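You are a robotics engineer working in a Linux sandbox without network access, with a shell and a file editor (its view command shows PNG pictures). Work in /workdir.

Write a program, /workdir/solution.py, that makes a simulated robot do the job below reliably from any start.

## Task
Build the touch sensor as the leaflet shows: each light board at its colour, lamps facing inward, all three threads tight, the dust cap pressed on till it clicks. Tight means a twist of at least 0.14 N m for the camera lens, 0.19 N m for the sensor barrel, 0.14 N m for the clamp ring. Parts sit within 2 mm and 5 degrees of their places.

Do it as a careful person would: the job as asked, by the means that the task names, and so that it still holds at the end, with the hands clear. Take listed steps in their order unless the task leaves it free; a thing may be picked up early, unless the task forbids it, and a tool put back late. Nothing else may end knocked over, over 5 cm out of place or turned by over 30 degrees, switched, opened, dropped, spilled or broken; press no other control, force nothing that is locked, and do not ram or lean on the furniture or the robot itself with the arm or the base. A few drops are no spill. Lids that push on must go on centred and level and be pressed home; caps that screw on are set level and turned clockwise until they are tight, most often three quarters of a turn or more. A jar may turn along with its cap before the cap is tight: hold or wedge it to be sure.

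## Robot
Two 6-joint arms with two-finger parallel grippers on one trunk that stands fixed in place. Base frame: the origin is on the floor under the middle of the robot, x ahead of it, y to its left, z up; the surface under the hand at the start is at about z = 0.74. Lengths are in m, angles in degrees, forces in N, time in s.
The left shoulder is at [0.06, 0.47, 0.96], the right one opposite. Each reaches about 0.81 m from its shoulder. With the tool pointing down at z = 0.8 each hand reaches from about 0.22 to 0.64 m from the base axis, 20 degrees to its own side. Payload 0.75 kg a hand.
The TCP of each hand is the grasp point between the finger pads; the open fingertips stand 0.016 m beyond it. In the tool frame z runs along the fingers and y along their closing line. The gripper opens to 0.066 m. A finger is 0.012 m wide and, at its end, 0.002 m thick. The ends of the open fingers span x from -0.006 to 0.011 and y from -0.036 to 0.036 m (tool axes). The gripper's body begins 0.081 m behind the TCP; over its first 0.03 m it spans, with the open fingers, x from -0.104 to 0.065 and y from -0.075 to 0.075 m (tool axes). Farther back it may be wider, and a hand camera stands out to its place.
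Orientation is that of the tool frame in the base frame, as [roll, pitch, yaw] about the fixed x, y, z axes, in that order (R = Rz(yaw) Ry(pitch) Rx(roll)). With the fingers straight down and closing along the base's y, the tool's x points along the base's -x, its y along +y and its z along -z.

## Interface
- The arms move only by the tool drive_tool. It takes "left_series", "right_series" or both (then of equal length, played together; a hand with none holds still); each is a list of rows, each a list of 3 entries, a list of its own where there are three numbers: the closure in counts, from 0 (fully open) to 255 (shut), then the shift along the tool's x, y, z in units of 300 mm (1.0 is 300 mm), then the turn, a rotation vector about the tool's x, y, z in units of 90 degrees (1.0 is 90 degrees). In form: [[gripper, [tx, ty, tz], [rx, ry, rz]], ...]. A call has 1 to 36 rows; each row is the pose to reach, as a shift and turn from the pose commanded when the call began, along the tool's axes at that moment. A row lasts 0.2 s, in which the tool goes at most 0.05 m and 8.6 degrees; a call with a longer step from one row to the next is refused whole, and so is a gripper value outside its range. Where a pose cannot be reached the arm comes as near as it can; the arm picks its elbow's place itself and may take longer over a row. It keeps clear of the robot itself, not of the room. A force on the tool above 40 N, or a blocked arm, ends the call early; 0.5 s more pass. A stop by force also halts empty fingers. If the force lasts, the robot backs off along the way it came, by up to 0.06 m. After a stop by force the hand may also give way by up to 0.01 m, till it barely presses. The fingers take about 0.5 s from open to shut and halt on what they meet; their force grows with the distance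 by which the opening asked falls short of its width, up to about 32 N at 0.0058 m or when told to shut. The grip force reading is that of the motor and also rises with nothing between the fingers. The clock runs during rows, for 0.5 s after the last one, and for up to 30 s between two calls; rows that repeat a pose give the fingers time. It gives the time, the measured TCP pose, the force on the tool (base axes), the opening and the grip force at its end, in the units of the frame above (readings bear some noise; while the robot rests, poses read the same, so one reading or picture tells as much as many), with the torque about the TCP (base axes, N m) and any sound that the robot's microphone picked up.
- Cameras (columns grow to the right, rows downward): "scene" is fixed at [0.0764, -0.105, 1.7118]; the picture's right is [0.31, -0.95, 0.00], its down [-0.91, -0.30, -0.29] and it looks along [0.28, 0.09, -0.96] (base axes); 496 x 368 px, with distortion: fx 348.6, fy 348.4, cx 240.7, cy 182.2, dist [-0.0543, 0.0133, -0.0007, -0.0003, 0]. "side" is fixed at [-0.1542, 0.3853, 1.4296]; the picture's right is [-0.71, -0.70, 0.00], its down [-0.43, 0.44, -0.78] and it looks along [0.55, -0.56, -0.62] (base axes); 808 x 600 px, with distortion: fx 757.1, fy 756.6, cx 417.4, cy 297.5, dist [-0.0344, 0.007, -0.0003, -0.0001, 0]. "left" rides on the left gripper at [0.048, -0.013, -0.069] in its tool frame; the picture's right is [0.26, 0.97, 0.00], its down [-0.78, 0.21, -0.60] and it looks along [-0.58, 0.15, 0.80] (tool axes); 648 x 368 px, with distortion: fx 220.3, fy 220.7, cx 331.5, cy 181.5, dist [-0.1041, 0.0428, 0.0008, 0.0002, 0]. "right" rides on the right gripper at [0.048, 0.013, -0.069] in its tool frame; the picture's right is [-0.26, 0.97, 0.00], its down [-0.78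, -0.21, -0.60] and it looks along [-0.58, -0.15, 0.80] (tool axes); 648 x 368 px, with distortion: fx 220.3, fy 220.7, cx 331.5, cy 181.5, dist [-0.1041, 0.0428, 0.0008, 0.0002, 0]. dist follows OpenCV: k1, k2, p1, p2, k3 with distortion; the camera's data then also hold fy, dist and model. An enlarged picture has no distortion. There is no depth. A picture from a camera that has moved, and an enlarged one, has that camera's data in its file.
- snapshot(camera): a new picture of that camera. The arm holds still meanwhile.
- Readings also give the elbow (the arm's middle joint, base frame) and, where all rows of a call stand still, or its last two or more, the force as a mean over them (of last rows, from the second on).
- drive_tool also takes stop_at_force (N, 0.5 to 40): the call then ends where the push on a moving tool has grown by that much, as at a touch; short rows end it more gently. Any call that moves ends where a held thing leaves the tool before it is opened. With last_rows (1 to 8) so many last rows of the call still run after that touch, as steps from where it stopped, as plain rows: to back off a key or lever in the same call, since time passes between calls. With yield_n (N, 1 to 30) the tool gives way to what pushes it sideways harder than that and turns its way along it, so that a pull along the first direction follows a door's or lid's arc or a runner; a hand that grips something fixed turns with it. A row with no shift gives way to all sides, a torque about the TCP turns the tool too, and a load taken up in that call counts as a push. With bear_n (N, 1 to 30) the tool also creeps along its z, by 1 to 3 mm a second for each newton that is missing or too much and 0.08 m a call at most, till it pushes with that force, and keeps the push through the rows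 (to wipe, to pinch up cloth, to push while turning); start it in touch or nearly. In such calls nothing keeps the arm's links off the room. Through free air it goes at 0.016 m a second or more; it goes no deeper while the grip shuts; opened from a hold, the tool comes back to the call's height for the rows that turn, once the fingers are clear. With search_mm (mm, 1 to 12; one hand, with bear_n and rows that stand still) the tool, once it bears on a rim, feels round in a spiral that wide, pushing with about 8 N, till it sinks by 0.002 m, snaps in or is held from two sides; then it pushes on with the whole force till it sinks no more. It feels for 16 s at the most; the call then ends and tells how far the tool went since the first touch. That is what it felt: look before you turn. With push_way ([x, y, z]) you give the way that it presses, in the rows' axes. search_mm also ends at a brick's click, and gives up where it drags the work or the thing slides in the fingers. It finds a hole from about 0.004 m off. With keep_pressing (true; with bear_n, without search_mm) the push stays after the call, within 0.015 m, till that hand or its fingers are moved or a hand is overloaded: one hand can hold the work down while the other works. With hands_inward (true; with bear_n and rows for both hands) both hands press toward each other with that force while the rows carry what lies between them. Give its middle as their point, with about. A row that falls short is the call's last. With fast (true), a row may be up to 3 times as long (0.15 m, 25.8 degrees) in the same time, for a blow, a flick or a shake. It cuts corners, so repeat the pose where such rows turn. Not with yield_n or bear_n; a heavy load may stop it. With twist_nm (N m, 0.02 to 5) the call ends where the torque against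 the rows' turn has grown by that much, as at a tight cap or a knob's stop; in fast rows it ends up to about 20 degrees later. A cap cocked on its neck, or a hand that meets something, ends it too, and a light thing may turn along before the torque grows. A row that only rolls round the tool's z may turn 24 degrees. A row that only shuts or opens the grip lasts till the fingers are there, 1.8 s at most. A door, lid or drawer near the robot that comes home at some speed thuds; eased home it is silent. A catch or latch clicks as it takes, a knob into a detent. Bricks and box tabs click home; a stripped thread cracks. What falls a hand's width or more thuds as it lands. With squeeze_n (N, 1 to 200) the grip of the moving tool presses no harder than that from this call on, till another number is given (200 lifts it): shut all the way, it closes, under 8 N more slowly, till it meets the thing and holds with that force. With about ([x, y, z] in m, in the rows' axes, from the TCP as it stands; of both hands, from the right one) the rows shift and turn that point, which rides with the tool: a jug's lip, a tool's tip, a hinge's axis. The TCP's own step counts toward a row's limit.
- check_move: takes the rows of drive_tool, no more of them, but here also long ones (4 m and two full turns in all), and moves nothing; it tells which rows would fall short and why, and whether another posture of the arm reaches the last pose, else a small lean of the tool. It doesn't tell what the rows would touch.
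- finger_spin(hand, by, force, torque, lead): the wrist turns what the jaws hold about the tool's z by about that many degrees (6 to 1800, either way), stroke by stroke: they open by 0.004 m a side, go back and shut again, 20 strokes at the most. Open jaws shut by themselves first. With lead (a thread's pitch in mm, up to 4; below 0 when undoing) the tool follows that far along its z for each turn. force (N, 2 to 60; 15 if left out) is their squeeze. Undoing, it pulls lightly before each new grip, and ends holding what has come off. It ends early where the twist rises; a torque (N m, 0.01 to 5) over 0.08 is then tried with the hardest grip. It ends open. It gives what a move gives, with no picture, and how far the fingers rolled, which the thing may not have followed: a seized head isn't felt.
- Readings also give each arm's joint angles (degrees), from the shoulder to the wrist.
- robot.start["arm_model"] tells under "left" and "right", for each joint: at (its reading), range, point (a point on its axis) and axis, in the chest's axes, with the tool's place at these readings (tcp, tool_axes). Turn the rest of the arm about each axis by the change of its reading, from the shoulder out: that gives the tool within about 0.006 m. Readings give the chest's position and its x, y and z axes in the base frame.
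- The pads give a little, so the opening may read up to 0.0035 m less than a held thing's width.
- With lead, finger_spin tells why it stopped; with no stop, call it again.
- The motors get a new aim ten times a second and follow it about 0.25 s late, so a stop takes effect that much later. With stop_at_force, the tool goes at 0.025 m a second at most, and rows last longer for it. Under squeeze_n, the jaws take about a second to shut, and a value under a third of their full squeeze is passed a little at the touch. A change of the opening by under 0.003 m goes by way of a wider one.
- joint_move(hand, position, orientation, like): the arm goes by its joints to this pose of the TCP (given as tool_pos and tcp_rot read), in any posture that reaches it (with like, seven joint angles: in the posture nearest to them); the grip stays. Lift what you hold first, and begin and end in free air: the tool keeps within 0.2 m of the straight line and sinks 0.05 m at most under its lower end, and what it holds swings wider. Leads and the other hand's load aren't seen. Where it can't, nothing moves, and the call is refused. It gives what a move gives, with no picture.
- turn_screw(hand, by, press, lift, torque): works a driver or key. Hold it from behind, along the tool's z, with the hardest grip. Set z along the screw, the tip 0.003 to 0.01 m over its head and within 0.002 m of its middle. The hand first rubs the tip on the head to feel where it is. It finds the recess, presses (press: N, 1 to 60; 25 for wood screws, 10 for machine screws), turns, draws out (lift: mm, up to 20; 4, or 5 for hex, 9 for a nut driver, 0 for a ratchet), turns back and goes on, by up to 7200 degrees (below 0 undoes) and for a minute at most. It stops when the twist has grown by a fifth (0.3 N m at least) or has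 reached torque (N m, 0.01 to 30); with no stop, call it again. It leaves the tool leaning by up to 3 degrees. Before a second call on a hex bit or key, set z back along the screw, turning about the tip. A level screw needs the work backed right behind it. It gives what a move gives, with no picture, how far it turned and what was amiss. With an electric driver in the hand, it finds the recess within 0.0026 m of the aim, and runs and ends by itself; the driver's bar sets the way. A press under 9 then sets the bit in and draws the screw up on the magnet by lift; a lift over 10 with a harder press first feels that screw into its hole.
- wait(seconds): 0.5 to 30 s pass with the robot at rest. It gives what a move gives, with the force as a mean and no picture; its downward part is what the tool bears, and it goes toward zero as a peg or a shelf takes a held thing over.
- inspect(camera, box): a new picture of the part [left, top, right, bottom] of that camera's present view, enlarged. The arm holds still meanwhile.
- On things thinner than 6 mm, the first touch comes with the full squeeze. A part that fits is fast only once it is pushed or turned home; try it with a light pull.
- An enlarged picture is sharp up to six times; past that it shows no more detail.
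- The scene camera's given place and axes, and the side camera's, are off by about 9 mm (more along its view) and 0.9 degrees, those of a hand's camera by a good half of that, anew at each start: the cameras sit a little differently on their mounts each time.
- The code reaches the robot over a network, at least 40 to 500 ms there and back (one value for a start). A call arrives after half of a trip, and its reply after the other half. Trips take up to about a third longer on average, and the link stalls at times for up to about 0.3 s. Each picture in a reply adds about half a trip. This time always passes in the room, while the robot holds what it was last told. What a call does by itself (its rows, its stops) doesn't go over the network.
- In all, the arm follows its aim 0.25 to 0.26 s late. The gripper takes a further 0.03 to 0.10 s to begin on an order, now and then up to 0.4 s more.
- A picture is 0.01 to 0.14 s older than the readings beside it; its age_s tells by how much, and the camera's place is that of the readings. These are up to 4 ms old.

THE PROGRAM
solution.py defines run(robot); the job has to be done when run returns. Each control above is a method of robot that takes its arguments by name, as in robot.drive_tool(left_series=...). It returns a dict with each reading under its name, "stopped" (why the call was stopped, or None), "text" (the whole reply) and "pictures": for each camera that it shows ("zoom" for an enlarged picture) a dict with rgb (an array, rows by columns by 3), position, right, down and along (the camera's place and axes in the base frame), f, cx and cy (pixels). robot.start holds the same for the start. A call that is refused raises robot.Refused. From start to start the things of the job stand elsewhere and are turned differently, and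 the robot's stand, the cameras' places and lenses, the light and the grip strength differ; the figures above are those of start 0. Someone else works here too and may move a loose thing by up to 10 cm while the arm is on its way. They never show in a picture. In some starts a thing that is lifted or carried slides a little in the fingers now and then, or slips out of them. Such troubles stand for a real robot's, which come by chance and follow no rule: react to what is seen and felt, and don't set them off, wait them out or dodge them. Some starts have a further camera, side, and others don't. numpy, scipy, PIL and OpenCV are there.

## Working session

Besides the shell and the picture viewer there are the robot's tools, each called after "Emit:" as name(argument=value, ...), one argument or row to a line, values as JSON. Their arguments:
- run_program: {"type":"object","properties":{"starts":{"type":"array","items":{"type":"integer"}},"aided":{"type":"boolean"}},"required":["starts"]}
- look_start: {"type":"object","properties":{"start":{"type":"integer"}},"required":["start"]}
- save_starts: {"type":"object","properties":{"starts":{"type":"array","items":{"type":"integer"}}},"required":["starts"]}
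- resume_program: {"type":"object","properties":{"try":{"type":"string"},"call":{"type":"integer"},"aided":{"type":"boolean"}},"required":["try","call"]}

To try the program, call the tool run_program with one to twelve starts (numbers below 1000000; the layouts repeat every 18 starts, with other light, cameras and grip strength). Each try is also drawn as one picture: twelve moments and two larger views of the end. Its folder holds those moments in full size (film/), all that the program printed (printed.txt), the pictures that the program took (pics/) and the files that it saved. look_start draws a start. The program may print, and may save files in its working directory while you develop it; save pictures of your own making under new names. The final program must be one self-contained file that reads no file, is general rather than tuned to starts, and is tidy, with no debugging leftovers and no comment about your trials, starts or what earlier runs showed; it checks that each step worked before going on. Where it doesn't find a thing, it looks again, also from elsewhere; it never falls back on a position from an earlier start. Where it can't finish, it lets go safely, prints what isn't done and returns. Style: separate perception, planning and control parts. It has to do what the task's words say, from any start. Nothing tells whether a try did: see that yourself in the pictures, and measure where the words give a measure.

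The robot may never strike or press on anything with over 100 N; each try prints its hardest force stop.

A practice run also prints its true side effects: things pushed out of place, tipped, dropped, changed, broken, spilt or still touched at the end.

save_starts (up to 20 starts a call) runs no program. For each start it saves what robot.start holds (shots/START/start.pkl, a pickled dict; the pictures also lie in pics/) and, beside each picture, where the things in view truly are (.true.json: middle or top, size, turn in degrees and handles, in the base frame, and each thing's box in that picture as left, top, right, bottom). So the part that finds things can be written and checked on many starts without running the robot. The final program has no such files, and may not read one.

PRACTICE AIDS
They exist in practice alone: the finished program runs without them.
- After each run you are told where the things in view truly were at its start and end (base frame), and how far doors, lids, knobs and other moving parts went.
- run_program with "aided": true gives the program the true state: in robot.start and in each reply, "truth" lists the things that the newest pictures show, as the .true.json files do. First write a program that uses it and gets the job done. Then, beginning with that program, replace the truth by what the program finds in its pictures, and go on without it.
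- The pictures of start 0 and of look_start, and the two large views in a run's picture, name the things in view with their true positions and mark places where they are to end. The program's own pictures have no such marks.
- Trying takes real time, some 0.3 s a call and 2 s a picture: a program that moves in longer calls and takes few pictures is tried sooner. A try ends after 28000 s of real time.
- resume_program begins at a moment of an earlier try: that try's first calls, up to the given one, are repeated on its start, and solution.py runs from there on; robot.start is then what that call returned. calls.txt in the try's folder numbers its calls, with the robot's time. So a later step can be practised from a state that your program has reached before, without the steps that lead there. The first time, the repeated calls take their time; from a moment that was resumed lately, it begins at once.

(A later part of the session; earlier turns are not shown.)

```bash
cd /workdir; cat src/m_skills.py
```

```text
# ======================================================================
# Control: skills of one arm
# ======================================================================
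PICK_SQUEEZE = 20
LEAST_TILT_TO_MEND = 3.8 * DEG


class Trouble(Exception):
    """A step did not work; another try may."""


class Arm:
    """One arm with its hand, its camera and what it carries."""

    def __init__(self, robot, side, bench):
        self.hand = Hand(robot, side)
        self.eye = Eye(self.hand, bench)
        self.bench = bench
        self.load = None
        outward = 1 if side == "left" else -1
        self.parking = frame((0.3, 0.6 * outward, 1.02), leaning(20 * DEG * outward, 0))
        self.lookouts = [frame((0.38, y * outward, 1.0), leaning(0, -15 * DEG)) for y in (0.1, 0.25)]

    def reach(self, without=None):
        return Reach(self.hand.model, self.bench.obstacles(without))

    def check_load(self):
        if self.load and self.hand.width < 0.55 * self.load.transfer.hold.width:
            part, self.load = self.load.part, None
            raise Trouble(f"the {part.name} is not in the fingers")

    def travel(self, goal):
        hand = self.hand
        for _ in range(3):
            if hand.usual_play is not None:
                hand.glide([shifted(hand.pose, UP * max(0.02, 0.1 - hand.pose[2, 3]))])
                hand.swing(hand.chain.pose(hand.angles - hand.usual_play.mean(axis=0)))
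            stopped = hand.sweep(self.reach().route(hand.pose, goal, hand.width if self.load else FULL_OPENING, self.load))
            print("  travel#%d" % hand.robot.n, hand.side, dm(difference(hand.pose, goal)), f1(hand.angles / DEG))  #D
            self.check_load()
            if not stopped:
                return
        raise Trouble("the arm is stopped on its way: " + stopped)

    def park(self):
        self.travel(self.hand.model.robot_pose @ self.parking @ FINGERTIPS)

    def overview(self, lookout):
        """The table as this hand's camera sees it from a pose in the robot's frame."""
        self.hand.swing(lookout)
        view = enlarged(self.hand.robot, self.hand.side)
        if self.hand.model:
            view.pose = self.bench.to_robot @ self.hand.model.camera(self.hand.angles)
        self.hand.swing(self.parking)
        return Overview([view])

    def calibrate(self):
        """Learn where the hand and its camera truly are, from views of the base and of the fingers."""
        hand = self.hand
        hand.model = ArmModel(hand.chain, hand.robot.start, inverse(self.bench.to_robot))
        sightings = 0
        for number, view in enumerate(STUDY_VIEWS * 2):
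            pose = self.reach().viewpoint(UP * 15 * MM, *view)
            if number == 0:
                self.travel(pose)
            else:
                hand.glide([pose])
            sightings += self.eye.study_base()
            if sightings == len(STUDY_VIEWS):
                break
        for width in (40 * MM, 20 * MM):
            hand.grip(width)
            self.eye.study_fingers()
        print(hand.side, "errors", f1(hand.model.errors / np.r_[[DEG] * 6, [MM] * 3, [DEG] * 3, [MM] * 3, [DEG] * 3]))  #D
        if sightings < 5:
            raise Trouble(f"the {hand.side} hand's camera does not make out the base")

    def locate(self, part):
        """Measure a loose part's pose from where the hand is, first roughly and then closely."""
        pose = self.bench.places[part]
        for doubt in (3 * MM + 0.012 * norm(pose[:2, 3]), 1 * MM):
            pose = self.eye.standing(part, pose, doubt)
            if pose is None:
                self.bench.missed(part)
                raise Trouble(f"the {part.name} is not where it was")
            self.bench.places[part] = pose
        return pose

    def reach_down(self, goal, rise):
        """Bring the open fingers down to a pose from that far above it."""
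        self.hand.glide([shifted(goal, UP * 0.7 * rise), shifted(goal, UP * 3 * MM)], pace=6 * MM)
        if self.hand.lower(goal) > 2.5 * MM:
            raise Trouble("the fingers are held up on their way down")

    def pick(self, part, transfer):
        hand, hold = self.hand, transfer.hold
        grip = inverse(self.bench.places[part]) @ transfer.pick
        rise = part.height - grip[2, 3] + 20 * MM
        hand.closure = 0
        self.travel(shifted(transfer.pick, UP * rise))
        place = self.bench.places[part] if on_base(self.bench.places[part]) else self.locate(part)
        hand.grip(hold.opening(FINGER_GAP))
        self.reach_down(place @ grip, rise)
        print("  at grip", dm(difference(inverse(place) @ hand.pose, grip)))  #D
        hand.grip(0, squeeze_n=PICK_SQUEEZE)
        print("  gripped %.1f" % (hand.width / MM), hand.reading[hand.side + "_gripper_force"])  #D
        if abs(hand.width - hold.width) > 1.5 * MM + 0.06 * hold.width:
            raise Trouble(f"the fingers did not close on the {part.name}")
        held = inverse(hand.pose) @ place
        held[1, 3] -= apply(held, UP * grip[2, 3])[1]
        self.load = Load(part, held, transfer, self.bench.places.pop(part))
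        hand.glide([shifted(hand.pose, UP * 22 * MM)], pace=5 * MM)
        self.check_load()

    def holding_at(self, height, aside=np.zeros(3)):
        """The hand's pose that has the load upright over its seat, with its foot at that height."""
        load = self.load
        pose = load.part.turned_like(load.part.seat, load.transfer.place @ load.held)
        return shifted(pose, aside + UP * (height - pose[2, 3])) @ inverse(load.held)

    @property
    def load_pose(self):
        return self.hand.pose @ self.load.held

    def gauge_load(self):
        """Measure how the load lies in the fingers."""
        self.check_load()
        held = self.eye.in_fingers(self.load)
        if held is not None:
            self.load.held = held
        return held is not None

    def sink_to(self, heights, pace, aside):
        """Lower the load through these heights; tells whether it came near the last one."""
        self.hand.glide([self.holding_at(height, aside) for height in heights], pace=pace)
        self.check_load()
        print("   sunk#%d to %.1f" % (self.hand.robot.n, heights[-1] / MM), dm(difference(self.hand.pose @ self.load.held, self.holding_at(0) @ self.load.held)))  #D
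        return self.load_pose[2, 3] < heights[-1] + 4 * MM

    def insert(self):
        """Bring the load to its seat and lower it in, trying again where it meets a rim."""
        hand, part, drop = self.hand, self.load.part, self.load.transfer.drop
        depth, outward = part.rest + drop, unit(part.seat[:3, 3] * [1, 1, 0])
        top = max(block.pose[2, 3] + block.top for block in self.bench.blocks() if on_base(block.pose))
        self.travel(self.holding_at(top + 18 * MM, outward * 2 * MM))
        hand.glide([self.holding_at(top + 8 * MM, outward * 2 * MM)], pace=5 * MM)
        self.eye.study_base(self.load)
        for attempt in range(10):
            if not self.gauge_load() and not self.gauge_load():
                raise Trouble(f"the {part.name} is not seen in the fingers")
            aside = level(2.4 * attempt) * 0.7 * MM * (attempt > 1)
            past_others = (self.load_pose[2, 3] < top or top < part.mouth + 8 * MM
                           or self.sink_to([top + 3 * MM, top - 5 * MM], 3 * MM, aside + outward * 1.5 * MM))
            if past_others and self.sink_to([part.mouth + 7 * MM, part.mouth + 2.5 * MM], 3 * MM, aside):
                self.sink_to([depth + (1.5 if drop else -0.3) * MM], 1.2 * MM, aside)
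                if hand.lower(self.holding_at(depth)) < min(2 * MM, (part.mouth - depth) / 2):
                    return
            hand.glide([self.holding_at(max(self.load_pose[2, 3], part.mouth) + 9 * MM)], pace=3 * MM)
        raise Trouble(f"the {part.name} does not go into its place")

    def straighten(self):
        """Bring a board that is in its slot upright before it is let go."""
        for _ in range(4):
            self.gauge_load()
            print("   straighten", dm(difference(inverse(self.load.part.seat) @ self.load_pose, np.eye(4))))  #D
            if tilt_of(self.load_pose) < 1.8 * DEG:
                return
            self.hand.glide([self.holding_at(self.load_pose[2, 3])], pace=1.2 * MM)

    def withdraw(self, opening):
        """Open the fingers and lift them over whatever they held."""
        hand = self.hand
        if hand.closure == 255:
            hand.relax()
            hand.grip(opening)
        tops = [block.pose[2, 3] + block.top for block in self.bench.blocks() if block.distance(hand.pose[:3, 3]) < 0.03]
        hand.glide([shifted(hand.pose, UP * max(max(tops, default=0) + 18 * MM - hand.pose[2, 3], 5 * MM))], pace=5 * MM)
        hand.grip(FULL_OPENING)

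    def let_go(self):
        load = self.load
        self.bench.places[load.part] = shifted(self.load_pose, -UP * load.transfer.drop * on_base(self.load_pose))
        self.load = None
        self.withdraw(load.transfer.hold.opening())

    def put_back(self):
        """Free the hand: a load goes back to where it came from."""
        if self.load is None:
            self.withdraw(min(self.hand.width + 2 * FINGER_GAP, FULL_OPENING))
            return
        goal = self.load.origin @ inverse(self.load.held)
        self.travel(shifted(goal, UP * 25 * MM))
        self.hand.glide([shifted(goal, UP * 12 * MM), shifted(goal, UP * 2 * MM)], pace=2 * MM)
        self.hand.lower(goal)
        self.let_go()

    def inspect(self, part, height):
        """How far a part that was left on the base is from its seat at that height: shift and tilt."""
        goal = part.turned_like(shifted(part.seat, UP * (height - part.seat[2, 3])), self.bench.places[part])
        for swing in (None, -40, 40):
            if swing:
                self.travel(self.reach().viewpoint(goal[:3, 3], swing, 25, (height + part.height) / MM + 25, 10))
            self.eye.study_base()
            pose = self.eye.seated(part, goal)
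            if pose is not None:
                self.bench.places[part] = pose
                middle = UP * part.height / 2
                print("  INSPECT", part.name, dm(difference(inverse(goal) @ pose, np.eye(4))), truth(self, part))  #D
                return norm(apply(pose, middle) - apply(goal, middle)), tilt_of(pose)
        self.bench.missed(part)
        raise Trouble(f"the {part.name} is not seen in its place")

    def start_thread(self):
        """Give the load its first clockwise turn, so that its thread takes."""
        pose = self.holding_at(self.load.part.rest - 1 * MM)
        self.hand.glide([yawed(-angle * DEG) @ pose for angle in range(3, 31, 3)], pace=12 * MM)
        self.check_load()

    def press(self, pose):
        """Bear down with shut fingers at a pose, harder and harder; tells whether something clicked."""
        hand = self.hand
        self.travel(shifted(pose, UP * 25 * MM))
        hand.grip(0, squeeze_n=PICK_SQUEEZE)
        hand.glide([shifted(pose, UP * 12 * MM), shifted(pose, UP * 2 * MM)], pace=3 * MM)
        hand.lower(shifted(pose, -UP * 1 * MM))
        touch, clicked = hand.angles, False
        for force in range(6, 43, 4):
            stopped = hand.push(touch, force, 5)
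            clicked = "click" in hand.reading["text"]
            print("   push", force, dm(difference(hand.pose, pose)), f1(hand.reading[hand.side + "_wrist_force"]), said(hand))  #D
            if clicked or stopped:
                break
        hand.push(touch, 0, 10)
        hand.glide([shifted(pose, UP * 25 * MM)], pace=5 * MM)
        hand.grip(FULL_OPENING)
        return clicked


class Screwing:
    """Screws a part down in strokes. The grip is the clutch: it slips at a twist set by its squeeze."""

    def __init__(self, arm, part, turning):
        self.arm = arm
        self.hand = arm.hand
        self.part = part
        self.turning = turning
        self.angle = 0.0
        self.turned = 30 * DEG
        self.idle_twists = []

    def pose(self, angle, lift):
        part = self.part
        height = np.interp(self.turned, [0, part.thread.turning], [part.rest, part.seat[2, 3]])
        return yawed(-angle, UP * (height + lift)) @ self.turning.grip

    def sweep_to(self, angle, lift):
        count = int(abs(angle - self.angle) / (4 * DEG)) + 1
        self.hand.glide([self.pose(a, lift) for a in np.linspace(self.angle, angle, count + 1)[1:]], pace=27 * MM)
        self.angle = angle

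    def close(self, squeeze):
        self.hand.grip(0, squeeze_n=squeeze)
        self.check_grip()

    def check_grip(self):
        width = self.part.holds[0].width
        if abs(self.hand.width - width) > 3 * MM + 0.06 * width:
            raise Trouble(f"the fingers have lost the {self.part.name}")

    def regrip(self, angle, squeeze):
        self.hand.relax()
        self.hand.grip(self.part.holds[0].opening())
        self.sweep_to(angle, 2.5 * MM)
        self.hand.lower(self.pose(angle, 0))
        print("   regrip", dm(difference(self.hand.pose, self.pose(angle, 0))))  #D
        self.close(squeeze)

    def stroke(self, by):
        """Turn on by that much; gives the twist at the end, less that of running free."""
        self.turned += by
        self.sweep_to(self.angle + by, -1 * MM)
        print("   stroke#%d %.0f twist %.2f lag5 %.1f w %.1f" % (self.hand.robot.n, self.turned / DEG, self.hand.twist, self.hand.lag[5] / DEG, self.hand.width / MM), dm(difference(self.hand.pose, self.pose(self.angle, 0))), said(self.hand))  #D
        self.check_grip()
        return self.hand.twist - (np.median(self.idle_twists) if len(self.idle_twists) > 2 else 0.05)

    def run_down(self, until):
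        """Turn the part with a light squeeze till it has been turned so far or the twist rises."""
        thread = self.part.thread
        while self.turned < until:
            if self.turning.sweep - self.angle < 10 * DEG:
                self.regrip(0, thread.running_squeeze)
            free = thread.turning - 60 * DEG - self.turned
            twist = self.stroke(min(self.turning.sweep - self.angle, max(free, 1.5 * thread.final_stroke)))
            if free > 0:
                self.idle_twists.append(self.hand.twist)
            elif twist > thread.torque:
                return

    def tighten(self):
        """Let the fingers slip at the final squeeze; tells whether the twist was enough."""
        thread, twists = self.part.thread, []
        start = max(self.turning.sweep - thread.final_stroke - 5 * DEG, 0)
        for _ in range(5):
            self.regrip(start, thread.final_squeeze)
            twists.append(self.stroke(thread.final_stroke))
            if len(twists) > 1 and np.mean(twists[-2:]) > 1.2 * thread.torque:
                return True
            if len(twists) > 1 and np.mean(twists[-2:]) < 0.4 * thread.torque:
                return False
        return np.mean(twists[1:]) > thread.torque

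    def run(self):
        thread, hold = self.part.thread, self.part.holds[0]
        rise = self.part.height - self.turning.grip[2, 3] + 15 * MM
        self.arm.travel(self.pose(0, rise))
        self.arm.eye.study_base()
        self.hand.grip(hold.opening())
        self.arm.reach_down(self.pose(0, 0), rise)
        self.close(thread.running_squeeze)
        for extra in (40, 400, 900):
            self.run_down(thread.turning + extra * DEG)
            if self.tighten():
                self.arm.withdraw(hold.opening())
                return
            self.regrip(0, thread.running_squeeze)
        raise Trouble(f"the {self.part.name} does not get tight")
```

```bash
cd /workdir; cat src/n_job.py
```

```text
# ======================================================================
# The job
# ======================================================================
class Job:
    """Builds the sensor in the leaflet's order, with one arm at work and the other parked."""

    def __init__(self, robot):
        self.robot = robot
        self.bench = Bench()
        self.arms = {side: Arm(robot, side, self.bench) for side in ("left", "right")}
        self.in_use = None
        self.failed_picks = {part: [] for part in PARTS}
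        self.steps = []
        for part in PARTS:
            self.steps.append((self.place, part))
            if part.thread:
                self.steps.append((self.tighten, part))
        self.steps.append((self.press, DUST_CAP))

    def use(self, side):
        if self.in_use not in (None, side):
            self.arms[self.in_use].park()
        self.in_use = side
        return self.arms.get(side)

    def reaches(self, without):
        return {side: arm.reach(without) for side, arm in self.arms.items()}

    def overviews(self):
        yield Overview(table_tiles(self.robot, "scene"))
        for number in range(2):
            for arm in self.arms.values():
                yield arm.overview(arm.lookouts[number])

    def survey(self, wanted):
        """Look the table over with both arms away, from more places while a wanted part is missing."""
        self.use(None)
        self.bench.forget_loose_things()
        for overview in self.overviews():
            self.bench.take_in(overview)
            if self.bench.to_robot is not None and all(part in self.bench.places for part in wanted):
                return
        raise Trouble(f"the {wanted[0].name if self.bench.to_robot is not None else 'base'} is not found")

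    def prepare(self):
        for arm in self.arms.values():
            arm.hand.swing(arm.parking)
        self.survey(PARTS[:1])
        for side in self.arms:
            self.use(side).calibrate()

    def place(self, part):
        if part not in self.bench.places:
            self.survey([part])
        transfer = best_transfer(self.reaches(part), part, self.bench.places[part], self.failed_picks[part])
        print("PLACE", part.name, describe(transfer, part), "t %.0f" % self.robot.t)  #D
        self.failed_picks[part].append(transfer.pick)
        if transfer.cost > NO_WAY:
            self.bench.missed(part)
            raise Trouble(f"no hand can take the {part.name} to its place")
        arm = self.use(transfer.side)
        arm.pick(part, transfer)
        arm.insert()
        if part.thread:
            arm.start_thread()
        if part.shape is BOARD:
            arm.straighten()
        arm.let_go()
        shift, tilt = arm.inspect(part, part.rest)
        mendable = part.shape is BOARD and len(self.failed_picks[part]) < 4
        if shift > 2.5 * MM or tilt > (LEAST_TILT_TO_MEND if mendable else 5 * DEG):
            raise Trouble(f"the {part.name} is {shift / MM:.1f} mm and {tilt / DEG:.1f} degrees off its seat")

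    def tighten(self, part):
        turning = best_turning(self.reaches(part), part, self.in_use)
        print("SCREW", part.name, turning.side, "lean %.0f sweep %.0f" % (np.arcsin(-turning.grip[2, 0]) / DEG, turning.sweep / DEG), "t %.0f" % self.robot.t)  #D
        arm = self.use(turning.side)
        Screwing(arm, part, turning).run()
        shift, _ = arm.inspect(part, part.seat[2, 3])
        if shift > 2 * MM:
            raise Trouble(f"the {part.name} is tight {shift / MM:.1f} mm off its seat")

    def press(self, part):
        side, pose = best_press(self.reaches(part), apply(self.bench.places[part], UP * part.height))
        print("PRESS", side, "t %.0f" % self.robot.t)  #D
        arm = self.use(side)
        clicked = arm.press(pose)
        arm.inspect(part, part.seat[2, 3])
        if not clicked:
            raise Trouble(f"the {part.name} has not clicked")

    def free_hand(self):
        for _ in range(2):
            try:
                if self.in_use:
                    self.arms[self.in_use].put_back()
                return
            except Trouble as trouble:
                print("While letting go:", trouble)

    def attempt(self, step, part):
        for tries_left in reversed(range(6)):
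            try:
                return step(part)
            except Trouble as trouble:
                if not tries_left:
                    raise
                print(f"Trying again: {trouble}.")
                self.free_hand()

    def build(self):
        while self.steps:
            keep(self)  #D
            self.attempt(*self.steps[0])
            self.steps.pop(0)


def run(robot):
    job = Job(robot)
    try:
        job.prepare()
        job.build()
        job.use(None)
        print("The touch sensor is built.")
    except (Trouble, robot.Refused) as trouble:
        print(f"Giving up: {trouble}.")
        print("Not done:", "; ".join(f"{step.__name__} the {part.name}" for step, part in job.steps) or "park the arms")
        job.free_hand()
        job.use(None)
```

```bash
cd /workdir; cat src/e_parts.py src/f_bench.py
```

```text
# ======================================================================
# The parts, their places and the ways to hold them
# ======================================================================
LEANS = np.arange(-45, 56, 5) * DEG
FULL_OPENING = 66 * MM
FINGER_GAP = 5 * MM


def shortfall(value, least, enough):
    """A cost that is nil where the value is enough and 1 at the least that will do."""
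    return np.maximum((enough - value) / (enough - least), 0) ** 2


def finger_pose(azimuth, lean, low, ahead):
    """The hand's pose with its lowest corner at that height and its tips that far ahead (mm)."""
    return frame((level(azimuth) * ahead + UP * (low + 5 * abs(np.sin(lean)))) * MM, leaning(azimuth, lean))


def lean_cost(lean):
    return (lean / (45 * DEG)) ** 2 + 0.5 * (lean < 0)


@dataclass
class Hold:
    """Ways to hold a part across one width, and the gap by which each finger opens to let go.

    Each way is the hand's pose in the part's frame, how far the part is left to sink, and a cost.
    """
    width: float
    gap: float
    ways: list

    def opening(self, gap=None):
        return min(self.width + 2 * (gap or self.gap), FULL_OPENING)


def plain_hold(width, deep, shallow, drop=0.0):
    """Ways to hold a part low down or, where its neighbours are in the way, higher up."""
    ways = [(finger_pose(0, lean, low, 3.5 * np.clip(lean / (25 * DEG), -1, 1)), sink * MM, cost + lean_cost(lean))
            for low, sink, cost in ((deep, drop, 0), (shallow, 0, 2)) for lean in LEANS]
    return Hold(width * MM, FINGER_GAP, ways)


def board_hold(azimuths, width, side, lows, gap):
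    """Ways to hold a board by two sides of that breadth, high enough to pass the diffuser ring."""
    along, up = np.meshgrid(np.arange(0.25, side, 0.5) - side / 2, np.arange(15.25, 29, 0.5))
    ways = []
    for azimuth, lean, low, ahead in itertools.product(np.array(azimuths) * DEG, LEANS, lows, (-2, 0, 2, 3.5, 5)):
        pose = finger_pose(azimuth, lean, low, ahead)
        x, _, z = apply(inverse(pose), (along[..., None] * level(azimuth) + up[..., None] * UP) * MM).T / MM
        covered = 0.25 * np.sum((z < 0) & (np.abs(x) < 4.95 - 0.2 * z))
        cost = lean_cost(lean) + shortfall(covered, 2.2 * side ** 0.7 + 2, 5 * side ** 0.7 + 7) * 2
        ways += [(pose, drop * MM, cost + (drop / 4) ** 2) for drop in (0, 2, 3, 4) if cost < 6]
    return Hold(width * MM, gap * MM, ways)


@dataclass
class Thread:
    """A thread: the twist that makes it tight, the squeezes at which the fingers slip before and
    after that twist is reached, and the length of a last stroke."""
    torque: float
    running_squeeze: float
    final_squeeze: float
    final_stroke: float
    turning: float = 3 * 360 * DEG


@dataclass(eq=False)
class Part:
    """A part: its shape, the room it takes (mm), its holds and its seat.

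    Its foot enters at the height of the mouth and comes to rest, until it is screwed or pressed
    home, at the height of the rest. It looks the same from so many sides, or from all with none.
    """
    name: str
    shape: Shape
    bulk: list
    holds: list
    seat: np.ndarray
    rest: float
    mouth: float
    sides: int = 0
    thread: Thread = None

    def blocks(self, pose):
        return [Block(pose, np.array(half) * MM, radius * MM, top * MM) for *half, radius, top in self.bulk]

    @property
    def height(self):
        return max(top for *_, top in self.bulk) * MM

    @property
    def radius(self):
        return max(np.hypot(x, y) + radius for x, y, radius, _ in self.bulk) * MM

    def turns(self, pose):
        """The poses in which the part looks the same as in this one."""
        count = self.sides or 36
        return np.array([pose @ yawed(2 * np.pi * i / count) for i in range(count)])

    def turned_like(self, pose, other):
        """Of the poses in which the part looks the same, the one that is nearest to the other."""
        spin = heading(pose[:3, :3].T @ other[:3, 0])
        return pose @ yawed(spin - wrapped(spin, 2 * np.pi / self.sides) if self.sides else spin)


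def round_part(name, shape, bulk, hold, heights, thread=None):
    seat, rest, mouth = np.array(heights) * MM
    return Part(name, shape, [(0, 0, *step) for step in bulk], [hold], frame(UP * seat), rest, mouth, thread=thread)


BOARD_HOLDS = [board_hold((0, 180), 16, 3, (20, 22, 23.5, 25), 3), board_hold((90, -90), 3.1, 16, (25.2,), 2)]
BOARDS = {colour: Part(colour + " light board", BOARD, [(1.6, 8, 0, 29)], BOARD_HOLDS,
                       yawed(yaw) @ frame(np.array([SLOT_RADIUS, 0, 18.3]) * MM), 18.3 * MM, BOSS_TOP * MM, sides=1)
          for colour, yaw in SLOT_YAWS.items()}
DUST_CAP = round_part("dust cap", CAP, [(22, 17.4)], plain_hold(44, 7, 11), (70.2, 71.5, 80))
PARTS = [
    Part("camera module", MODULE, [(8.9, 8.9, 0, 17.7), (0, 0, 4.7, 22.1)], [plain_hold(17.8, 11, 13)],
         frame(UP * 18 * MM), 18 * MM, BOSS_TOP * MM, sides=4),
    round_part("camera lens", LENS, [(8.2, 12)], plain_hold(16.2, 3.2, 6), (36.2, 38.2, 40.1),
               Thread(0.14, 14, 200, 50 * DEG)),
    round_part("diffuser ring", DIFFUSER, [(13, 12)], plain_hold(26, 4, 8), (35.9, 35.9, 48.2)),
    *BOARDS.values(),
    round_part("sensor barrel", BARREL, [(28.5, 36), (26, 42)], plain_hold(57, 18, 26), (16.2, 19, BOSS_TOP),
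               Thread(0.19, 8, 12, 15 * DEG)),
    round_part("clear window", WINDOW, [(23, 12)], plain_hold(46, 6, 8.5, 2.5), (51.7, 51.7, 58.2)),
    round_part("gel dome", DOME, [(22.4, 3.1), (17.9, 14), (13, 18.6)], plain_hold(35.8, 4.8, 7), (63.8, 63.8, 67)),
    round_part("clamp ring", CLAMP, [(29.6, 18)], plain_hold(59, 6, 11), (52.4, 55, 58.2), Thread(0.14, 8, 11, 15 * DEG)),
    DUST_CAP,
]
BASE_BLOCKS = [Block(frame(np.array([x, y, 0]) * MM), np.array(half) * MM, radius * MM, top * MM)
               for x, y, *half, radius, top in [(0, 0, 48, 51.5, 0, 8), (0, 0, 0, 0, 28.1, 16), (0, 0, 0, 0, 25, BOSS_TOP),
                                                *((x, y, 0, 0, 4, 11) for x in (-40, 40) for y in (-44, 44))]]


@dataclass
class Load:
    """A part in a hand: its pose in the hand's frame, the plan for it and where it came from."""
    part: Part
    held: np.ndarray
    transfer: "Transfer"
    origin: np.ndarray
# ======================================================================
# Perception: what stands where (from here on, poses are in the frame of the sensor's base)
# ======================================================================
SURE_SCORE = 1.6


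def on_base(pose):
    return norm(pose[:2, 3]) < 30 * MM


class Bench:
    """The places of the base, the rack, the parts and everything else on the table."""

    def __init__(self):
        self.to_robot = None
        self.rack = None
        self.clutter = None
        self.places = {}
        self.misses = []

    def forget_loose_things(self):
        self.rack = self.clutter = None
        self.places = {part: pose for part, pose in self.places.items() if on_base(pose)}

    def missed(self, part):
        """Note that a part is not where it was thought to be."""
        self.misses.append((part, self.places.pop(part)[:3, 3]))

    def take_in(self, overview):
        """Fill in, from an overview, what has no place yet."""
        if self.to_robot is None:
            score, pose = overview.candidates(BASE, 2)[0]
            if score < SURE_SCORE:
                return
            self.to_robot = overview.base_facing(pose)
        self.find_boards(overview)
        self.find_others(overview)
        if self.clutter is None:
            known = [block.within(self.to_robot) for block in self.blocks()]
            self.clutter = Relief(overview.clutter(known), self.to_robot)

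    def find_boards(self, overview):
        score, pose = overview.candidates(RACK, 2)[0]
        if score > SURE_SCORE:
            rack = overview.rack_facing(pose)
            self.rack = inverse(self.to_robot) @ rack
            wanted = [colour for colour, part in BOARDS.items() if part not in self.places]
            for colour, place in overview.boards(rack, wanted).items():
                self.places[BOARDS[colour]] = inverse(self.to_robot) @ place

    def find_others(self, overview):
        offers = []
        for part in PARTS:
            if part not in self.places and part.shape in FACES:
                for score, pose in overview.candidates(part.shape, part.sides):
                    pose = inverse(self.to_robot) @ pose
                    misses = sum(other is part and norm(at - pose[:3, 3]) < 10 * MM for other, at in self.misses)
                    offers.append((score - 0.1 * misses, part, pose))
        for score, part, pose in sorted(offers, key=lambda offer: -offer[0]):
            room = min(block.distance(pose[:3, 3]) for block in self.blocks())
            if score > SURE_SCORE and part not in self.places and room > part.radius / 2:
                self.places[part] = pose
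                print("  found", part.name, "%.2f" % score, f1(pose[:3, 3] / MM))  #D

    def blocks(self, without=None):
        blocks = list(BASE_BLOCKS)
        if self.rack is not None:
            blocks.append(Block(self.rack, np.array([20, 68]) * MM, 0, 17 * MM))
        return blocks + [block for part, pose in self.places.items() if part is not without
                         for block in part.blocks(pose)]

    def obstacles(self, without=None):
        return self.blocks(without) + ([self.clutter] if self.clutter else [])

    def solids(self, near, without):
        """The solids around a point that may hide a shape from a hand's camera."""
        things = [(BASE, BASE, np.eye(4)), (RACK, RACK, self.rack)]
        things += [(part, part.shape, pose) for part, pose in self.places.items()]
        return [solid for thing, shape, pose in things
                if thing is not without and pose is not None and norm((pose[:3, 3] - near)[:2]) < 0.14
                for solid in placed(shape.solids, pose)]


class Eye:
    """Measures things with the camera of one hand."""

    def __init__(self, hand, bench):
        self.hand = hand
        self.bench = bench

    @property
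    def model(self):
        return self.hand.model

    def blockers(self, without, load=None):
        in_hand = finger_shape(self.hand.width).solids + (placed(load.part.shape.solids, load.held) if load else [])
        camera = self.model.camera(self.hand.angles)
        return (placed(in_hand, inverse(self.model.mount()))
                + placed(self.bench.solids(camera[:3, 3], without), inverse(camera)))

    def study_base(self, load=None):
        """Find the base and let the arm's model learn from it; tells whether it was found."""
        base = Estimate(np.eye(4), spread(0.6 * MM, 0.3 * DEG))
        rough = self.model.expected(self.hand.angles, base)
        view, angles = self.hand.look(rough.position, 0.06 + 2 * rough.doubt)
        guess, blockers = self.model.expected(angles, base), self.blockers(BASE, load)
        fit = search(view, BASE, guess.pose, guess.covariance, blockers)[0]
        fit = refine(view, BASE, fit.pose, spread(10 * MM, 3 * DEG), blockers, (3, 2))
        found = fit.support > 0.6 and fit.count > 60
        trace(self, "base", fit, guess.pose, BASE, blockers)  #D
        if found:
            self.model.learn(angles, fit)
        return found

    def study_fingers(self):
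        """Find the empty fingers and let the arm's model learn how its camera is mounted."""
        guess = self.model.expected(None, Estimate(np.eye(4), spread(0.5 * MM, 0.3 * DEG)))
        view, _ = self.hand.look(guess.position, 0.05)
        shape = finger_shape(self.hand.width)
        fit = search(view, shape, guess.pose, guess.covariance)[0]
        fit = refine(view, shape, fit.pose, spread(3 * MM, 1 * DEG), (), (3, 2))
        trace(self, "fingers", fit, guess.pose, shape, ())  #D
        if fit.support > 0.5:
            self.model.learn(None, fit)
        return fit.support > 0.5

    def fit_part(self, part, estimate, turns, in_hand):
        """A part's pose, near an estimate in the base's or the hand's frame; None if it isn't seen."""
        rough = self.model.expected(None if in_hand else self.hand.angles, estimate)
        ball = np.hypot(part.radius, part.height / 2) + 2.5 * rough.doubt
        view, angles = self.hand.look(apply(rough.pose, UP * part.height / 2), ball)
        guess = self.model.expected(None if in_hand else angles, estimate)
        camera = self.model.mount() if in_hand else self.model.camera(angles)
        fit = search(view, part.shape, guess.pose, guess.covariance, self.blockers(part),
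                     [camera[:3, :3].T @ turn for turn in turns])[0]
        trace(self, part.name + " held" * in_hand, fit, guess.pose, part.shape, self.blockers(part))  #D
        return camera @ fit.pose if fit.support > 0.45 and fit.count > 20 else None

    def standing(self, part, pose, doubt):
        """The pose of a part that stands on the table or in the rack, about that near to the pose."""
        tilts, spin = ((2, 5), 2) if part.sides == 1 else ((0.4, 0.4), 5)
        estimate = Estimate(pose, spread(np.array([doubt, doubt, 0.8 * MM]), np.array([*tilts, spin]) * DEG, pose[:3, :3]))
        turns = [UP * angle * DEG for angle in ((-8, 0, 8) if part.sides > 1 else (0,))]
        found = self.fit_part(part, estimate, turns, False)
        if found is None or part.sides == 1:
            return found
        return yawed(heading((found if part.sides else pose)[:3, 0]), found[:3, 3])

    def seated(self, part, pose):
        """The pose of a part that was left in this pose on the base."""
        estimate = Estimate(pose, spread(np.array([1, 1, 2]) * MM, np.array([2, 4, 2]) * DEG, pose[:3, :3]))
        return self.fit_part(part, estimate, [pose[:3, 1] * angle * DEG for angle in (-4, 0, 4)], False)

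    def in_fingers(self, load):
        """The pose of a held part in the hand's frame; it may have slid or swung between the pads."""
        estimate = Estimate(load.held, spread(np.array([2, 0.4, 2]) * MM, np.array([1.5, 6, 1.5]) * DEG))
        return self.fit_part(load.part, estimate, [np.array([0, angle * DEG, 0]) for angle in (-8, 0, 8)], True)
```

```bash
cd /workdir; cat src/a_geometry.py src/d_kinematics.py src/h_planning.py
```

```text
# ======================================================================
# Geometry
# ======================================================================
MM = 0.001
DEG = np.pi / 180
UP = np.array([0.0, 0.0, 1.0])


def rotation(vector):
    """Rotation matrix of a rotation vector."""
    return cv2.Rodrigues(np.asarray(vector, float))[0]


def rotation_vector(matrix):
    return Rotation.from_matrix(matrix).as_rotvec()


def frame(position=(0, 0, 0), axes=None):
    """A 4 x 4 pose."""
    pose = np.eye(4)
    pose[:3, 3] = position
    if axes is not None:
        pose[:3, :3] = axes
    return pose


def yawed(angle, position=(0, 0, 0)):
    return frame(position, rotation(UP * angle))


def inverse(pose):
    axes = pose[:3, :3].T
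    return frame(-axes @ pose[:3, 3], axes)


def apply(pose, points):
    return np.asarray(points) @ pose[:3, :3].T + pose[:3, 3]


def shifted(pose, shift):
    """The pose moved along the outer frame's axes."""
    return frame(pose[:3, 3] + shift, pose[:3, :3])


def nudged(pose, step):
    """The pose after a shift and a turn about its origin, both in the outer frame's axes."""
    return frame(pose[:3, 3] + step[:3], rotation(step[3:]) @ pose[:3, :3])


def difference(pose, origin):
    """The step that nudges origin into pose."""
    return np.r_[pose[:3, 3] - origin[:3, 3], rotation_vector(pose[:3, :3] @ origin[:3, :3].T)]


def norm(vector):
    return float(np.linalg.norm(vector))


def unit(vector):
    return np.asarray(vector, float) / max(norm(vector), 1e-12)


def wrapped(angle, period=2 * np.pi):
    return (angle + period / 2) % period - period / 2


def heading(vector):
    return float(np.arctan2(vector[1], vector[0]))


def level(angle):
    return np.array([np.cos(angle), np.sin(angle), 0.0])


def tilt_of(pose):
    return float(np.arccos(np.clip(pose[2, 2], -1, 1)))


def turn_between(a, b):
    """The shortest rotation vector that takes direction a to direction b."""
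    axis = np.cross(a, b)
    return unit(axis) * np.arctan2(norm(axis), np.dot(a, b))


def leaning(azimuth, lean):
    """Tool axes with a level closing line and the fingers leaning out toward the azimuth."""
    out = level(azimuth)
    z = out * np.sin(lean) - UP * np.cos(lean)
    x = -out * np.cos(lean) - UP * np.sin(lean)
    return np.c_[x, np.cross(z, x), z]


def spread(shift, turn, axes=np.eye(3)):
    """Covariance of a pose from its standard deviations along and about the given axes."""
    both = np.kron(np.eye(2), axes)
    return both @ np.diag(np.r_[np.ones(3) * shift, np.ones(3) * turn] ** 2) @ both.T


def between(a, b, share):
    """The pose that lies that share of the way from a to b."""
    return nudged(a, difference(b, a) * share)


@dataclass
class Estimate:
    """A pose and the covariance of the step that would nudge it to the truth."""
    pose: np.ndarray
    covariance: np.ndarray

    def within(self, outer):
        """The same estimate after a change of frame."""
        both = np.kron(np.eye(2), outer[:3, :3])
        return Estimate(outer @ self.pose, both @ self.covariance @ both.T)

    def loosened(self, shift, turn):
        return Estimate(self.pose, self.covariance + spread(shift, turn))

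    @property
    def position(self):
        return self.pose[:3, 3]

    @property
    def doubt(self):
        """The largest standard deviation of the position."""
        return float(np.sqrt(np.linalg.eigvalsh(self.covariance[:3, :3])[-1]))


@dataclass
class Block:
    """An upright box with rounded corners that reaches from the table to its top."""
    pose: np.ndarray
    half: tuple
    radius: float
    top: float

    def distance(self, points):
        flat = np.abs((points[..., :2] - self.pose[:2, 3]) @ self.pose[:2, :2]) - self.half
        beside = np.linalg.norm(np.maximum(flat, 0), axis=-1) + np.minimum(flat.max(axis=-1), 0) - self.radius
        above = points[..., 2] - self.pose[2, 3] - self.top
        return np.hypot(np.maximum(beside, 0), np.maximum(above, 0)) + np.minimum(np.maximum(beside, above), 0)

    def corners(self, margin):
        """Points around its foot and its top, that far outside it."""
        rim = np.array([level(angle) for angle in (np.arange(16) + 0.5) * np.pi / 8])
        foot = rim * (self.radius + margin) + np.sign(rim) * np.r_[self.half, 0]
        return apply(self.pose, np.r_[foot, foot + UP * self.top])

    def within(self, outer):
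        return Block(outer @ self.pose, self.half, self.radius, self.top)
# ======================================================================
# Kinematics
# ======================================================================
JOINTS = [0, 1, 3, 4, 5, 6]
WRIST_LENGTH = 0.2


def read_pose(reading, side):
    axes = Rotation.from_euler("xyz", reading[side + "_tcp_rot"], degrees=True).as_matrix()
    return frame(reading[side + "_tool_pos"], axes)


class Chain:
    """One arm as its motors know it, in the robot's base frame."""

    def __init__(self, start, side):
        model, chest = start["arm_model"][side], np.array(start["chest position"])
        self.side = side
        self.rest = np.array(model["at"])[JOINTS] * DEG
        self.limits = np.array(model["range"])[JOINTS] * DEG
        self.axes = np.array([unit(axis) for axis in np.array(model["axis"])[JOINTS]])
        self.points = np.array(model["point"])[JOINTS] + chest
        self.tool = frame(model["tcp"] + chest, Rotation.from_matrix(np.transpose(model["tool_axes"])).as_matrix())
        self.shoulder = self.points[1]
        self.links = [norm(self.points[2] - self.points[1]), norm(self.points[4] - self.points[2])]
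        probes = self.bends(np.array([self.pose(self.rest + step) for step in np.r_[np.zeros((1, 6)), np.eye(6) * DEG]]))
        self.rest_bends, self.senses = probes[0], np.sign(wrapped(np.diag(probes[1:] - probes[0])))

    def motion(self, angles):
        """The tool's pose and how its shift and turn follow each joint."""
        turn, shift = np.eye(3), np.zeros(3)
        axes, points = np.empty((6, 3)), np.empty((6, 3))
        for i, change in enumerate(angles - self.rest):
            axes[i], points[i] = turn @ self.axes[i], turn @ self.points[i] + shift
            turn = turn @ rotation(self.axes[i] * change)
            shift = points[i] - turn @ self.points[i]
        pose = frame(shift, turn) @ self.tool
        return pose, np.r_[np.cross(axes, pose[:3, 3] - points).T, axes.T]

    def pose(self, angles):
        return self.motion(angles)[0]

    def bends(self, tools):
        """Waist, shoulder, elbow and wrist angles for many poses, from the arm's triangle."""
        wrist = tools[:, :3, 3] - WRIST_LENGTH * tools[:, :3, 2] - self.shoulder
        upper, fore = self.links
        reach = np.linalg.norm(wrist, axis=1)
        waist = np.arctan2(wrist[:, 1], wrist[:, 0])
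        raised = np.arccos(np.clip((upper ** 2 + reach ** 2 - fore ** 2) / (2 * upper * reach), -1, 1))
        dip = -np.arcsin(wrist[:, 2] / reach) - raised
        elbow = np.arccos(np.clip((reach ** 2 - upper ** 2 - fore ** 2) / (2 * upper * fore), -1, 1))
        forearm = Rotation.from_euler("ZY", np.c_[waist, dip + elbow]).as_matrix()
        local = forearm.transpose(0, 2, 1) @ tools[:, :3, :3]
        return np.c_[waist, dip, elbow, np.arctan2(local[:, 1, 2], -local[:, 2, 2]),
                     np.arccos(np.clip(local[:, 0, 2], -1, 1)), np.arctan2(local[:, 0, 1], -local[:, 0, 0])]

    def postures(self, tools):
        """Joint angles for many poses; the elbow is straight for those out of reach."""
        return wrapped(self.rest + self.senses * (self.bends(tools) - self.rest_bends))

    def solve(self, pose, near):
        """Joint angles for the pose, found from nearby ones."""
        angles = np.array(near, float)
        for _ in range(30):
            here, jacobian = self.motion(angles)
            miss = difference(pose, here)
            if np.abs(miss).max() < 1e-6:
                break
            step = np.linalg.solve(jacobian.T @ jacobian + 1e-7 * np.eye(6), jacobian.T @ miss)
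            angles += step * min(1.0, 0.4 / np.abs(step).max())
        return angles

    def measured(self, reading):
        """Joint angles from the rounded joint readings and the rounded pose together."""
        angles = np.array(reading[self.side + "_joint angles"])[JOINTS] * DEG
        here, jacobian = self.motion(angles)
        weight = 1 / np.r_[[0.06 * MM] * 3, [0.035 * DEG] * 3]
        system = np.r_[jacobian * weight[:, None], np.eye(6) / (0.035 * DEG)]
        miss = np.r_[difference(read_pose(reading, self.side), here) * weight, np.zeros(6)]
        return angles + np.linalg.lstsq(system, miss, rcond=None)[0]


FINGERTIPS = frame((3.4 * MM, 0, 16.3 * MM))
CAMERA_PLACES = {"left": np.array([47.8, -12.66, -69.5]) * MM, "right": np.array([47.8, 12.66, -69.5]) * MM}
ERROR_SIZES = np.r_[np.array([0.7, 0.7, 0.7, 2, 2, 2]) * DEG,
                    np.array([20, 20, 8]) * MM, np.array([0.6, 0.6, 1.5]) * DEG,
                    np.array([5, 5, 5]) * MM, np.array([0.6, 0.6, 0.6]) * DEG]


class ArmModel:
    """Where an arm's hand and camera truly are, in the frame of the sensor's base.

    The hand's frame has the tool's axes and its origin between the fingertips. The errors are the
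    joints' zero points, the arm's stand and the camera's mount; they are learnt from pictures.
    """

    def __init__(self, chain, start, robot_pose):
        self.chain = chain
        self.robot_pose = robot_pose
        tool, camera = chain.pose(chain.measured(start)), camera_pose(start["pictures"][chain.side])
        self.given_mount = frame(CAMERA_PLACES[chain.side], tool[:3, :3].T @ camera[:3, :3])
        self.camera_offsets = [difference(camera, tool @ self.given_mount)]
        self.errors = np.zeros(18)
        self.covariance = np.diag(ERROR_SIZES ** 2)
        self.sightings = []

    def stand(self, errors):
        return frame(errors[6:9], rotation(errors[9:12])) @ self.robot_pose

    def hand(self, angles, errors=None):
        errors = self.errors if errors is None else errors
        return self.stand(errors) @ self.chain.pose(angles + errors[:6]) @ FINGERTIPS

    def mount(self, errors=None):
        """The camera's pose in the hand's frame."""
        errors = self.errors if errors is None else errors
        return nudged(inverse(FINGERTIPS) @ self.given_mount, errors[12:])

    def camera(self, angles, errors=None):
        return self.hand(angles, errors) @ self.mount(errors)

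    @property
    def shoulder(self):
        return apply(self.stand(self.errors), self.chain.shoulder)

    @property
    def doubt(self):
        """About how far off the hand may be when it is over the base."""
        return self.expected(self.postures(frame(UP * 0.1, leaning(heading(-self.shoulder), 0.5))[None])[0],
                             Estimate(np.eye(4), np.zeros((6, 6)))).doubt

    def solve(self, pose, near):
        """The joint readings at which the hand has the pose."""
        tool = inverse(self.stand(self.errors)) @ pose @ inverse(FINGERTIPS)
        return self.chain.solve(tool, near + self.errors[:6]) - self.errors[:6]

    def postures(self, poses):
        tools = inverse(self.stand(self.errors)) @ poses @ inverse(FINGERTIPS)
        return self.chain.postures(tools) - self.errors[:6]

    def angles_at(self, view, read, just_read):
        """The joint angles at a picture, from the camera's given pose less its offset from the readings."""
        if just_read:
            self.camera_offsets.append(difference(view.pose, self.chain.pose(read) @ self.given_mount))
        offset = np.median(self.camera_offsets[-9:], axis=0)
        return self.chain.solve(nudged(view.pose, -offset) @ inverse(self.given_mount), read)

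    def in_camera(self, angles, errors):
        """The base's frame as the camera has it at these angles; without angles, the hand's frame."""
        return inverse(self.mount(errors) if angles is None else self.camera(angles, errors))

    def linearised(self, angles, pose):
        here = self.in_camera(angles, self.errors) @ pose
        columns = [difference(self.in_camera(angles, self.errors + step) @ pose, here) / 1e-5
                   for step in 1e-5 * np.eye(18)]
        return here, np.transpose(columns)

    def expected(self, angles, estimate):
        """An estimate as the camera would have it, with the model's own doubt added."""
        _, jacobian = self.linearised(angles, estimate.pose)
        seen = estimate.within(self.in_camera(angles, self.errors))
        return Estimate(seen.pose, seen.covariance + jacobian @ self.covariance @ jacobian.T)

    def learn(self, angles, fit):
        """Take in a fit of the base at these angles or, without angles, one of the fingers."""
        weight = np.linalg.inv(2 * fit.covariance + spread(0.12 * MM, 0.04 * DEG))
        self.sightings.append((angles, fit.pose, weight))
        for _ in range(3 if len(self.sightings) < 8 else 1):
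            information = np.diag(ERROR_SIZES ** -2)
            pull = -information @ self.errors
            for at, seen, weight in self.sightings:
                here, jacobian = self.linearised(at, np.eye(4))
                miss = difference(seen, here)
                trust = 1.0 if len(self.sightings) < 8 else 1 / (1 + miss @ weight @ miss / 40)
                information += trust * jacobian.T @ weight @ jacobian
                pull += trust * jacobian.T @ weight @ miss
            self.covariance = np.linalg.inv(information)
            self.errors = self.errors + self.covariance @ pull
# ======================================================================
# Planning
# ======================================================================
NO_WAY = 40
TRAVEL_ROOM = 14 * MM
STUDY_VIEWS = [(0, 10, 120, 0), (-55, 8, 80, 10), (-45, 30, 70, 15), (0, 35, 70, 20),
               (50, 28, 70, 15), (60, 5, 80, 0), (0, -10, 90, -5), (10, 18, 60, 20)]


def hand_balls(width, camera_side):
    """Rows (centre, radius, wanted clearance) of balls that cover the hand."""
    balls = []
    for side, back in itertools.product((1, -1), (0, 2, 4, 6.5, 9, 12, 16, 22, 30, 42, 58)):
        corners = np.array(finger_corners(width, side, back))
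        points = [*corners, corners[:2].mean(axis=0), corners[2:].mean(axis=0)]
        balls += [(*point, 0, 2.5 + back / 10) for point in points]
    balls += [(x, y, -112, 16, 12) for x in (-12, 5) for y in (-60, -30, 0, 30, 60)]
    balls += [(x, side * (width / MM / 2 + 14), -82, 16, 10) for x in (-16, 10) for side in (1, -1)]
    balls += [(52, 13 * camera_side, -99, 14, 12), (-88, -14, -128, 24, 12), (-88, 14, -128, 24, 12),
              (-50, 0, -135, 22, 12), (0, 0, -145, 42, 15), (0, 0, -200, 42, 15)]
    return np.array(balls) * MM


class Reach:
    """Judges and chooses poses of one hand among obstacles."""

    def __init__(self, model, obstacles):
        self.model = model
        self.obstacles = obstacles

    def strain(self, angles):
        """The cost of coming near a joint's end, a straight elbow or a straight wrist."""
        chain = self.model.chain
        room = np.minimum(angles - chain.limits[:, 0], chain.limits[:, 1] - angles) / DEG
        elbow = (angles[:, 2] - chain.rest[2] + chain.rest_bends[2]) / DEG
        costs = shortfall(np.c_[room, elbow, angles[:, 4] / DEG],
                          np.array([3, 1, 3, 25, 3, 5, 32, 14]), np.array([10, 5, 10, 90, 15, 15, 56, 40]))
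        return costs @ [1, 1, 1, 1, 1, 1, 4, 2] + NO_WAY * (costs.max(axis=1) > 1)

    def clearance(self, poses, balls):
        """How far each ball of the hand is from the nearest obstacle, for each pose."""
        points = np.einsum("nij,mj->nmi", poses[:, :3, :3], balls[:, :3]) + poses[:, None, :3, 3]
        low, high = points.min(axis=(0, 1)), points.max(axis=(0, 1))
        clear = points[..., 2]
        for obstacle in self.obstacles:
            if obstacle.distance((low + high) / 2) < norm(high - low) / 2 + 0.06:
                clear = np.minimum(clear, obstacle.distance(points))
        return clear - balls[:, 3]

    def balls(self, *widths):
        return np.unique(np.vstack([hand_balls(width, np.sign(self.model.mount()[1, 3])) for width in widths]), axis=0)

    def cost(self, poses, *widths):
        """The cost of each pose, with the fingers at these openings."""
        flat, balls = np.reshape(poses, (-1, 4, 4)), self.balls(*widths)
        cost = self.strain(self.model.postures(flat))
        possible = cost < NO_WAY
        if possible.any():
            cost[possible] += 3 * shortfall(self.clearance(flat[possible], balls) / balls[:, 4], 0.15, 1).max(axis=1)
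        return cost.reshape(np.shape(poses)[:-2])

    def raised(self, pose, height):
        """The pose at that height or above, drawn in toward the shoulder till the elbow is well bent."""
        pose = shifted(pose, UP * max(height - pose[2, 3], 0))
        wrist = apply(pose @ inverse(FINGERTIPS), -UP * WRIST_LENGTH) - self.model.shoulder
        spare = norm(wrist[:2]) - np.sqrt(max((0.93 * sum(self.model.chain.links)) ** 2 - wrist[2] ** 2, 0.01))
        return shifted(pose, -max(spare, 0) * level(heading(wrist)))

    def route(self, start, goal, width, load=None):
        """Joint angles that lead up from a pose, across as low as is safe, and down to the goal."""
        balls = self.balls(width)
        if load:
            corners = np.vstack([block.corners(0) for block in load.part.blocks(load.held)])
            balls = np.r_[balls, np.c_[corners, np.zeros((len(corners), 2))]]
        for height in np.arange(0.04, 0.3, 0.012):
            ends = self.model.postures(np.array([self.raised(start, height), self.raised(goal, height), goal]))
            poses = np.array([self.model.hand(angles) for angles in np.linspace(ends[0], ends[1], 25)])
            if self.clearance(poses, balls).min() > TRAVEL_ROOM:
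                break
        return [ends[0], ends[1], self.model.solve(goal, ends[2])]

    def viewpoint(self, target, swing, lean, height, steeper):
        """A free pose from which the hand's camera sees a point; angles in degrees, height in mm."""
        azimuth = heading(target - self.model.shoulder) + swing * DEG
        pose = frame(axes=leaning(azimuth, lean * DEG))
        camera = pose @ self.model.mount()
        dip = np.arctan2(-camera[2, 2], norm(camera[:2, 2])) + steeper * DEG
        position = target - level(azimuth) * (height * MM + camera[2, 3] - target[2]) / np.tan(dip) - camera[:3, 3]
        for rise in np.arange(0, 0.1, 0.01):
            view = self.raised(shifted(pose, np.r_[position[:2], 0]), height * MM + rise)
            if self.clearance(view[None], self.balls(FULL_OPENING)).min() > TRAVEL_ROOM + 2 * self.model.doubt:
                break
        return view


@dataclass
class Transfer:
    """How one hand is to take a part and put it down: its grip, and its poses at both ends."""
    side: str
    hold: Hold
    grip: np.ndarray
    drop: float
    pick: np.ndarray
    place: np.ndarray
    cost: float


def best_transfer(reaches, part, start, failed=()):
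    """The cheapest way to take a part to its seat with one hand, shunning the picks that failed."""
    goal = shifted(part.seat, UP * (part.rest - part.seat[2, 3]))
    options = []
    for (side, reach), hold in itertools.product(reaches.items(), part.holds):
        grips, drops, costs = map(np.array, zip(*hold.ways))
        picks, places = (part.turns(pose) @ grips[:, None] for pose in (start, goal))
        places[..., 2, 3] += drops[:, None]
        at_pick = reach.cost(picks, hold.width, hold.opening(FINGER_GAP))
        at_place = reach.cost(places, hold.width, hold.opening())
        if part.thread:
            at_place = np.max([np.roll(at_place, step, axis=1) for step in range(4)], axis=0)
        for cost, poses in ((at_pick, picks), (at_place, places)):
            cost += 0.1 * np.abs(reach.model.postures(poses.reshape(-1, 4, 4))[:, 3]).reshape(cost.shape)
        for pose in failed:
            at_pick += np.exp(-4 * (3 - np.einsum("gtij,ij->gt", picks[..., :3, :3], pose[:3, :3])))
        totals = costs + at_pick.min(axis=1) + at_place.min(axis=1)
        best = totals.argmin()
        options.append(Transfer(side, hold, grips[best], drops[best], picks[best, at_pick[best].argmin()],
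                                places[best, at_place[best].argmin()], totals[best]))
    return min(options, key=lambda option: option.cost)


@dataclass
class Turning:
    """How one hand is to turn a part on the base's axis: its grip, and the angle it can sweep from there."""
    side: str
    grip: np.ndarray
    sweep: float
    cost: float


def best_turning(reaches, part, in_use):
    """The grip that allows long clockwise strokes with little lean; the side in use is preferred."""
    hold, angles = part.holds[0], np.arange(0, -720, -5) * DEG
    options = []
    for (side, reach), (grip, _, cost) in itertools.product(reaches.items(), hold.ways):
        grips = np.array([yawed(angle) @ grip for angle in angles])
        runs, count = ndimage.label(reach.cost(part.seat @ grips, hold.width, hold.opening()) < 2.5)
        if count:
            run = np.flatnonzero(runs == np.bincount(runs)[1:].argmax() + 1)
            sweep = angles[run[0]] - angles[run[-1]]
            total = cost + 200 * DEG / (sweep + DEG) + 0.3 * (side != in_use)
            options.append(Turning(side, grips[run[0]], sweep, total))
    return min(options, key=lambda option: option.cost)


def best_press(reaches, point):
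    """The side and the pose in which shut fingers can best press down on a point."""
    leans = LEANS[LEANS >= 0]
    poses = np.array([[shifted(finger_pose(azimuth, lean, 0, 4 * min(lean / (10 * DEG), 1)), point)
                       for azimuth in np.arange(0, 360, 10) * DEG] for lean in leans])
    options = []
    for side, reach in reaches.items():
        twisted = np.abs(reach.model.postures(poses.reshape(-1, 4, 4))[:, [3, 5]]).sum(axis=1)
        costs = (reach.cost(poses, 0) + lean_cost(leans)[:, None]).ravel() + 0.3 * twisted
        options.append((costs.min(), side, poses.reshape(-1, 4, 4)[costs.argmin()]))
    return min(options, key=lambda option: option[0])[1:]
```

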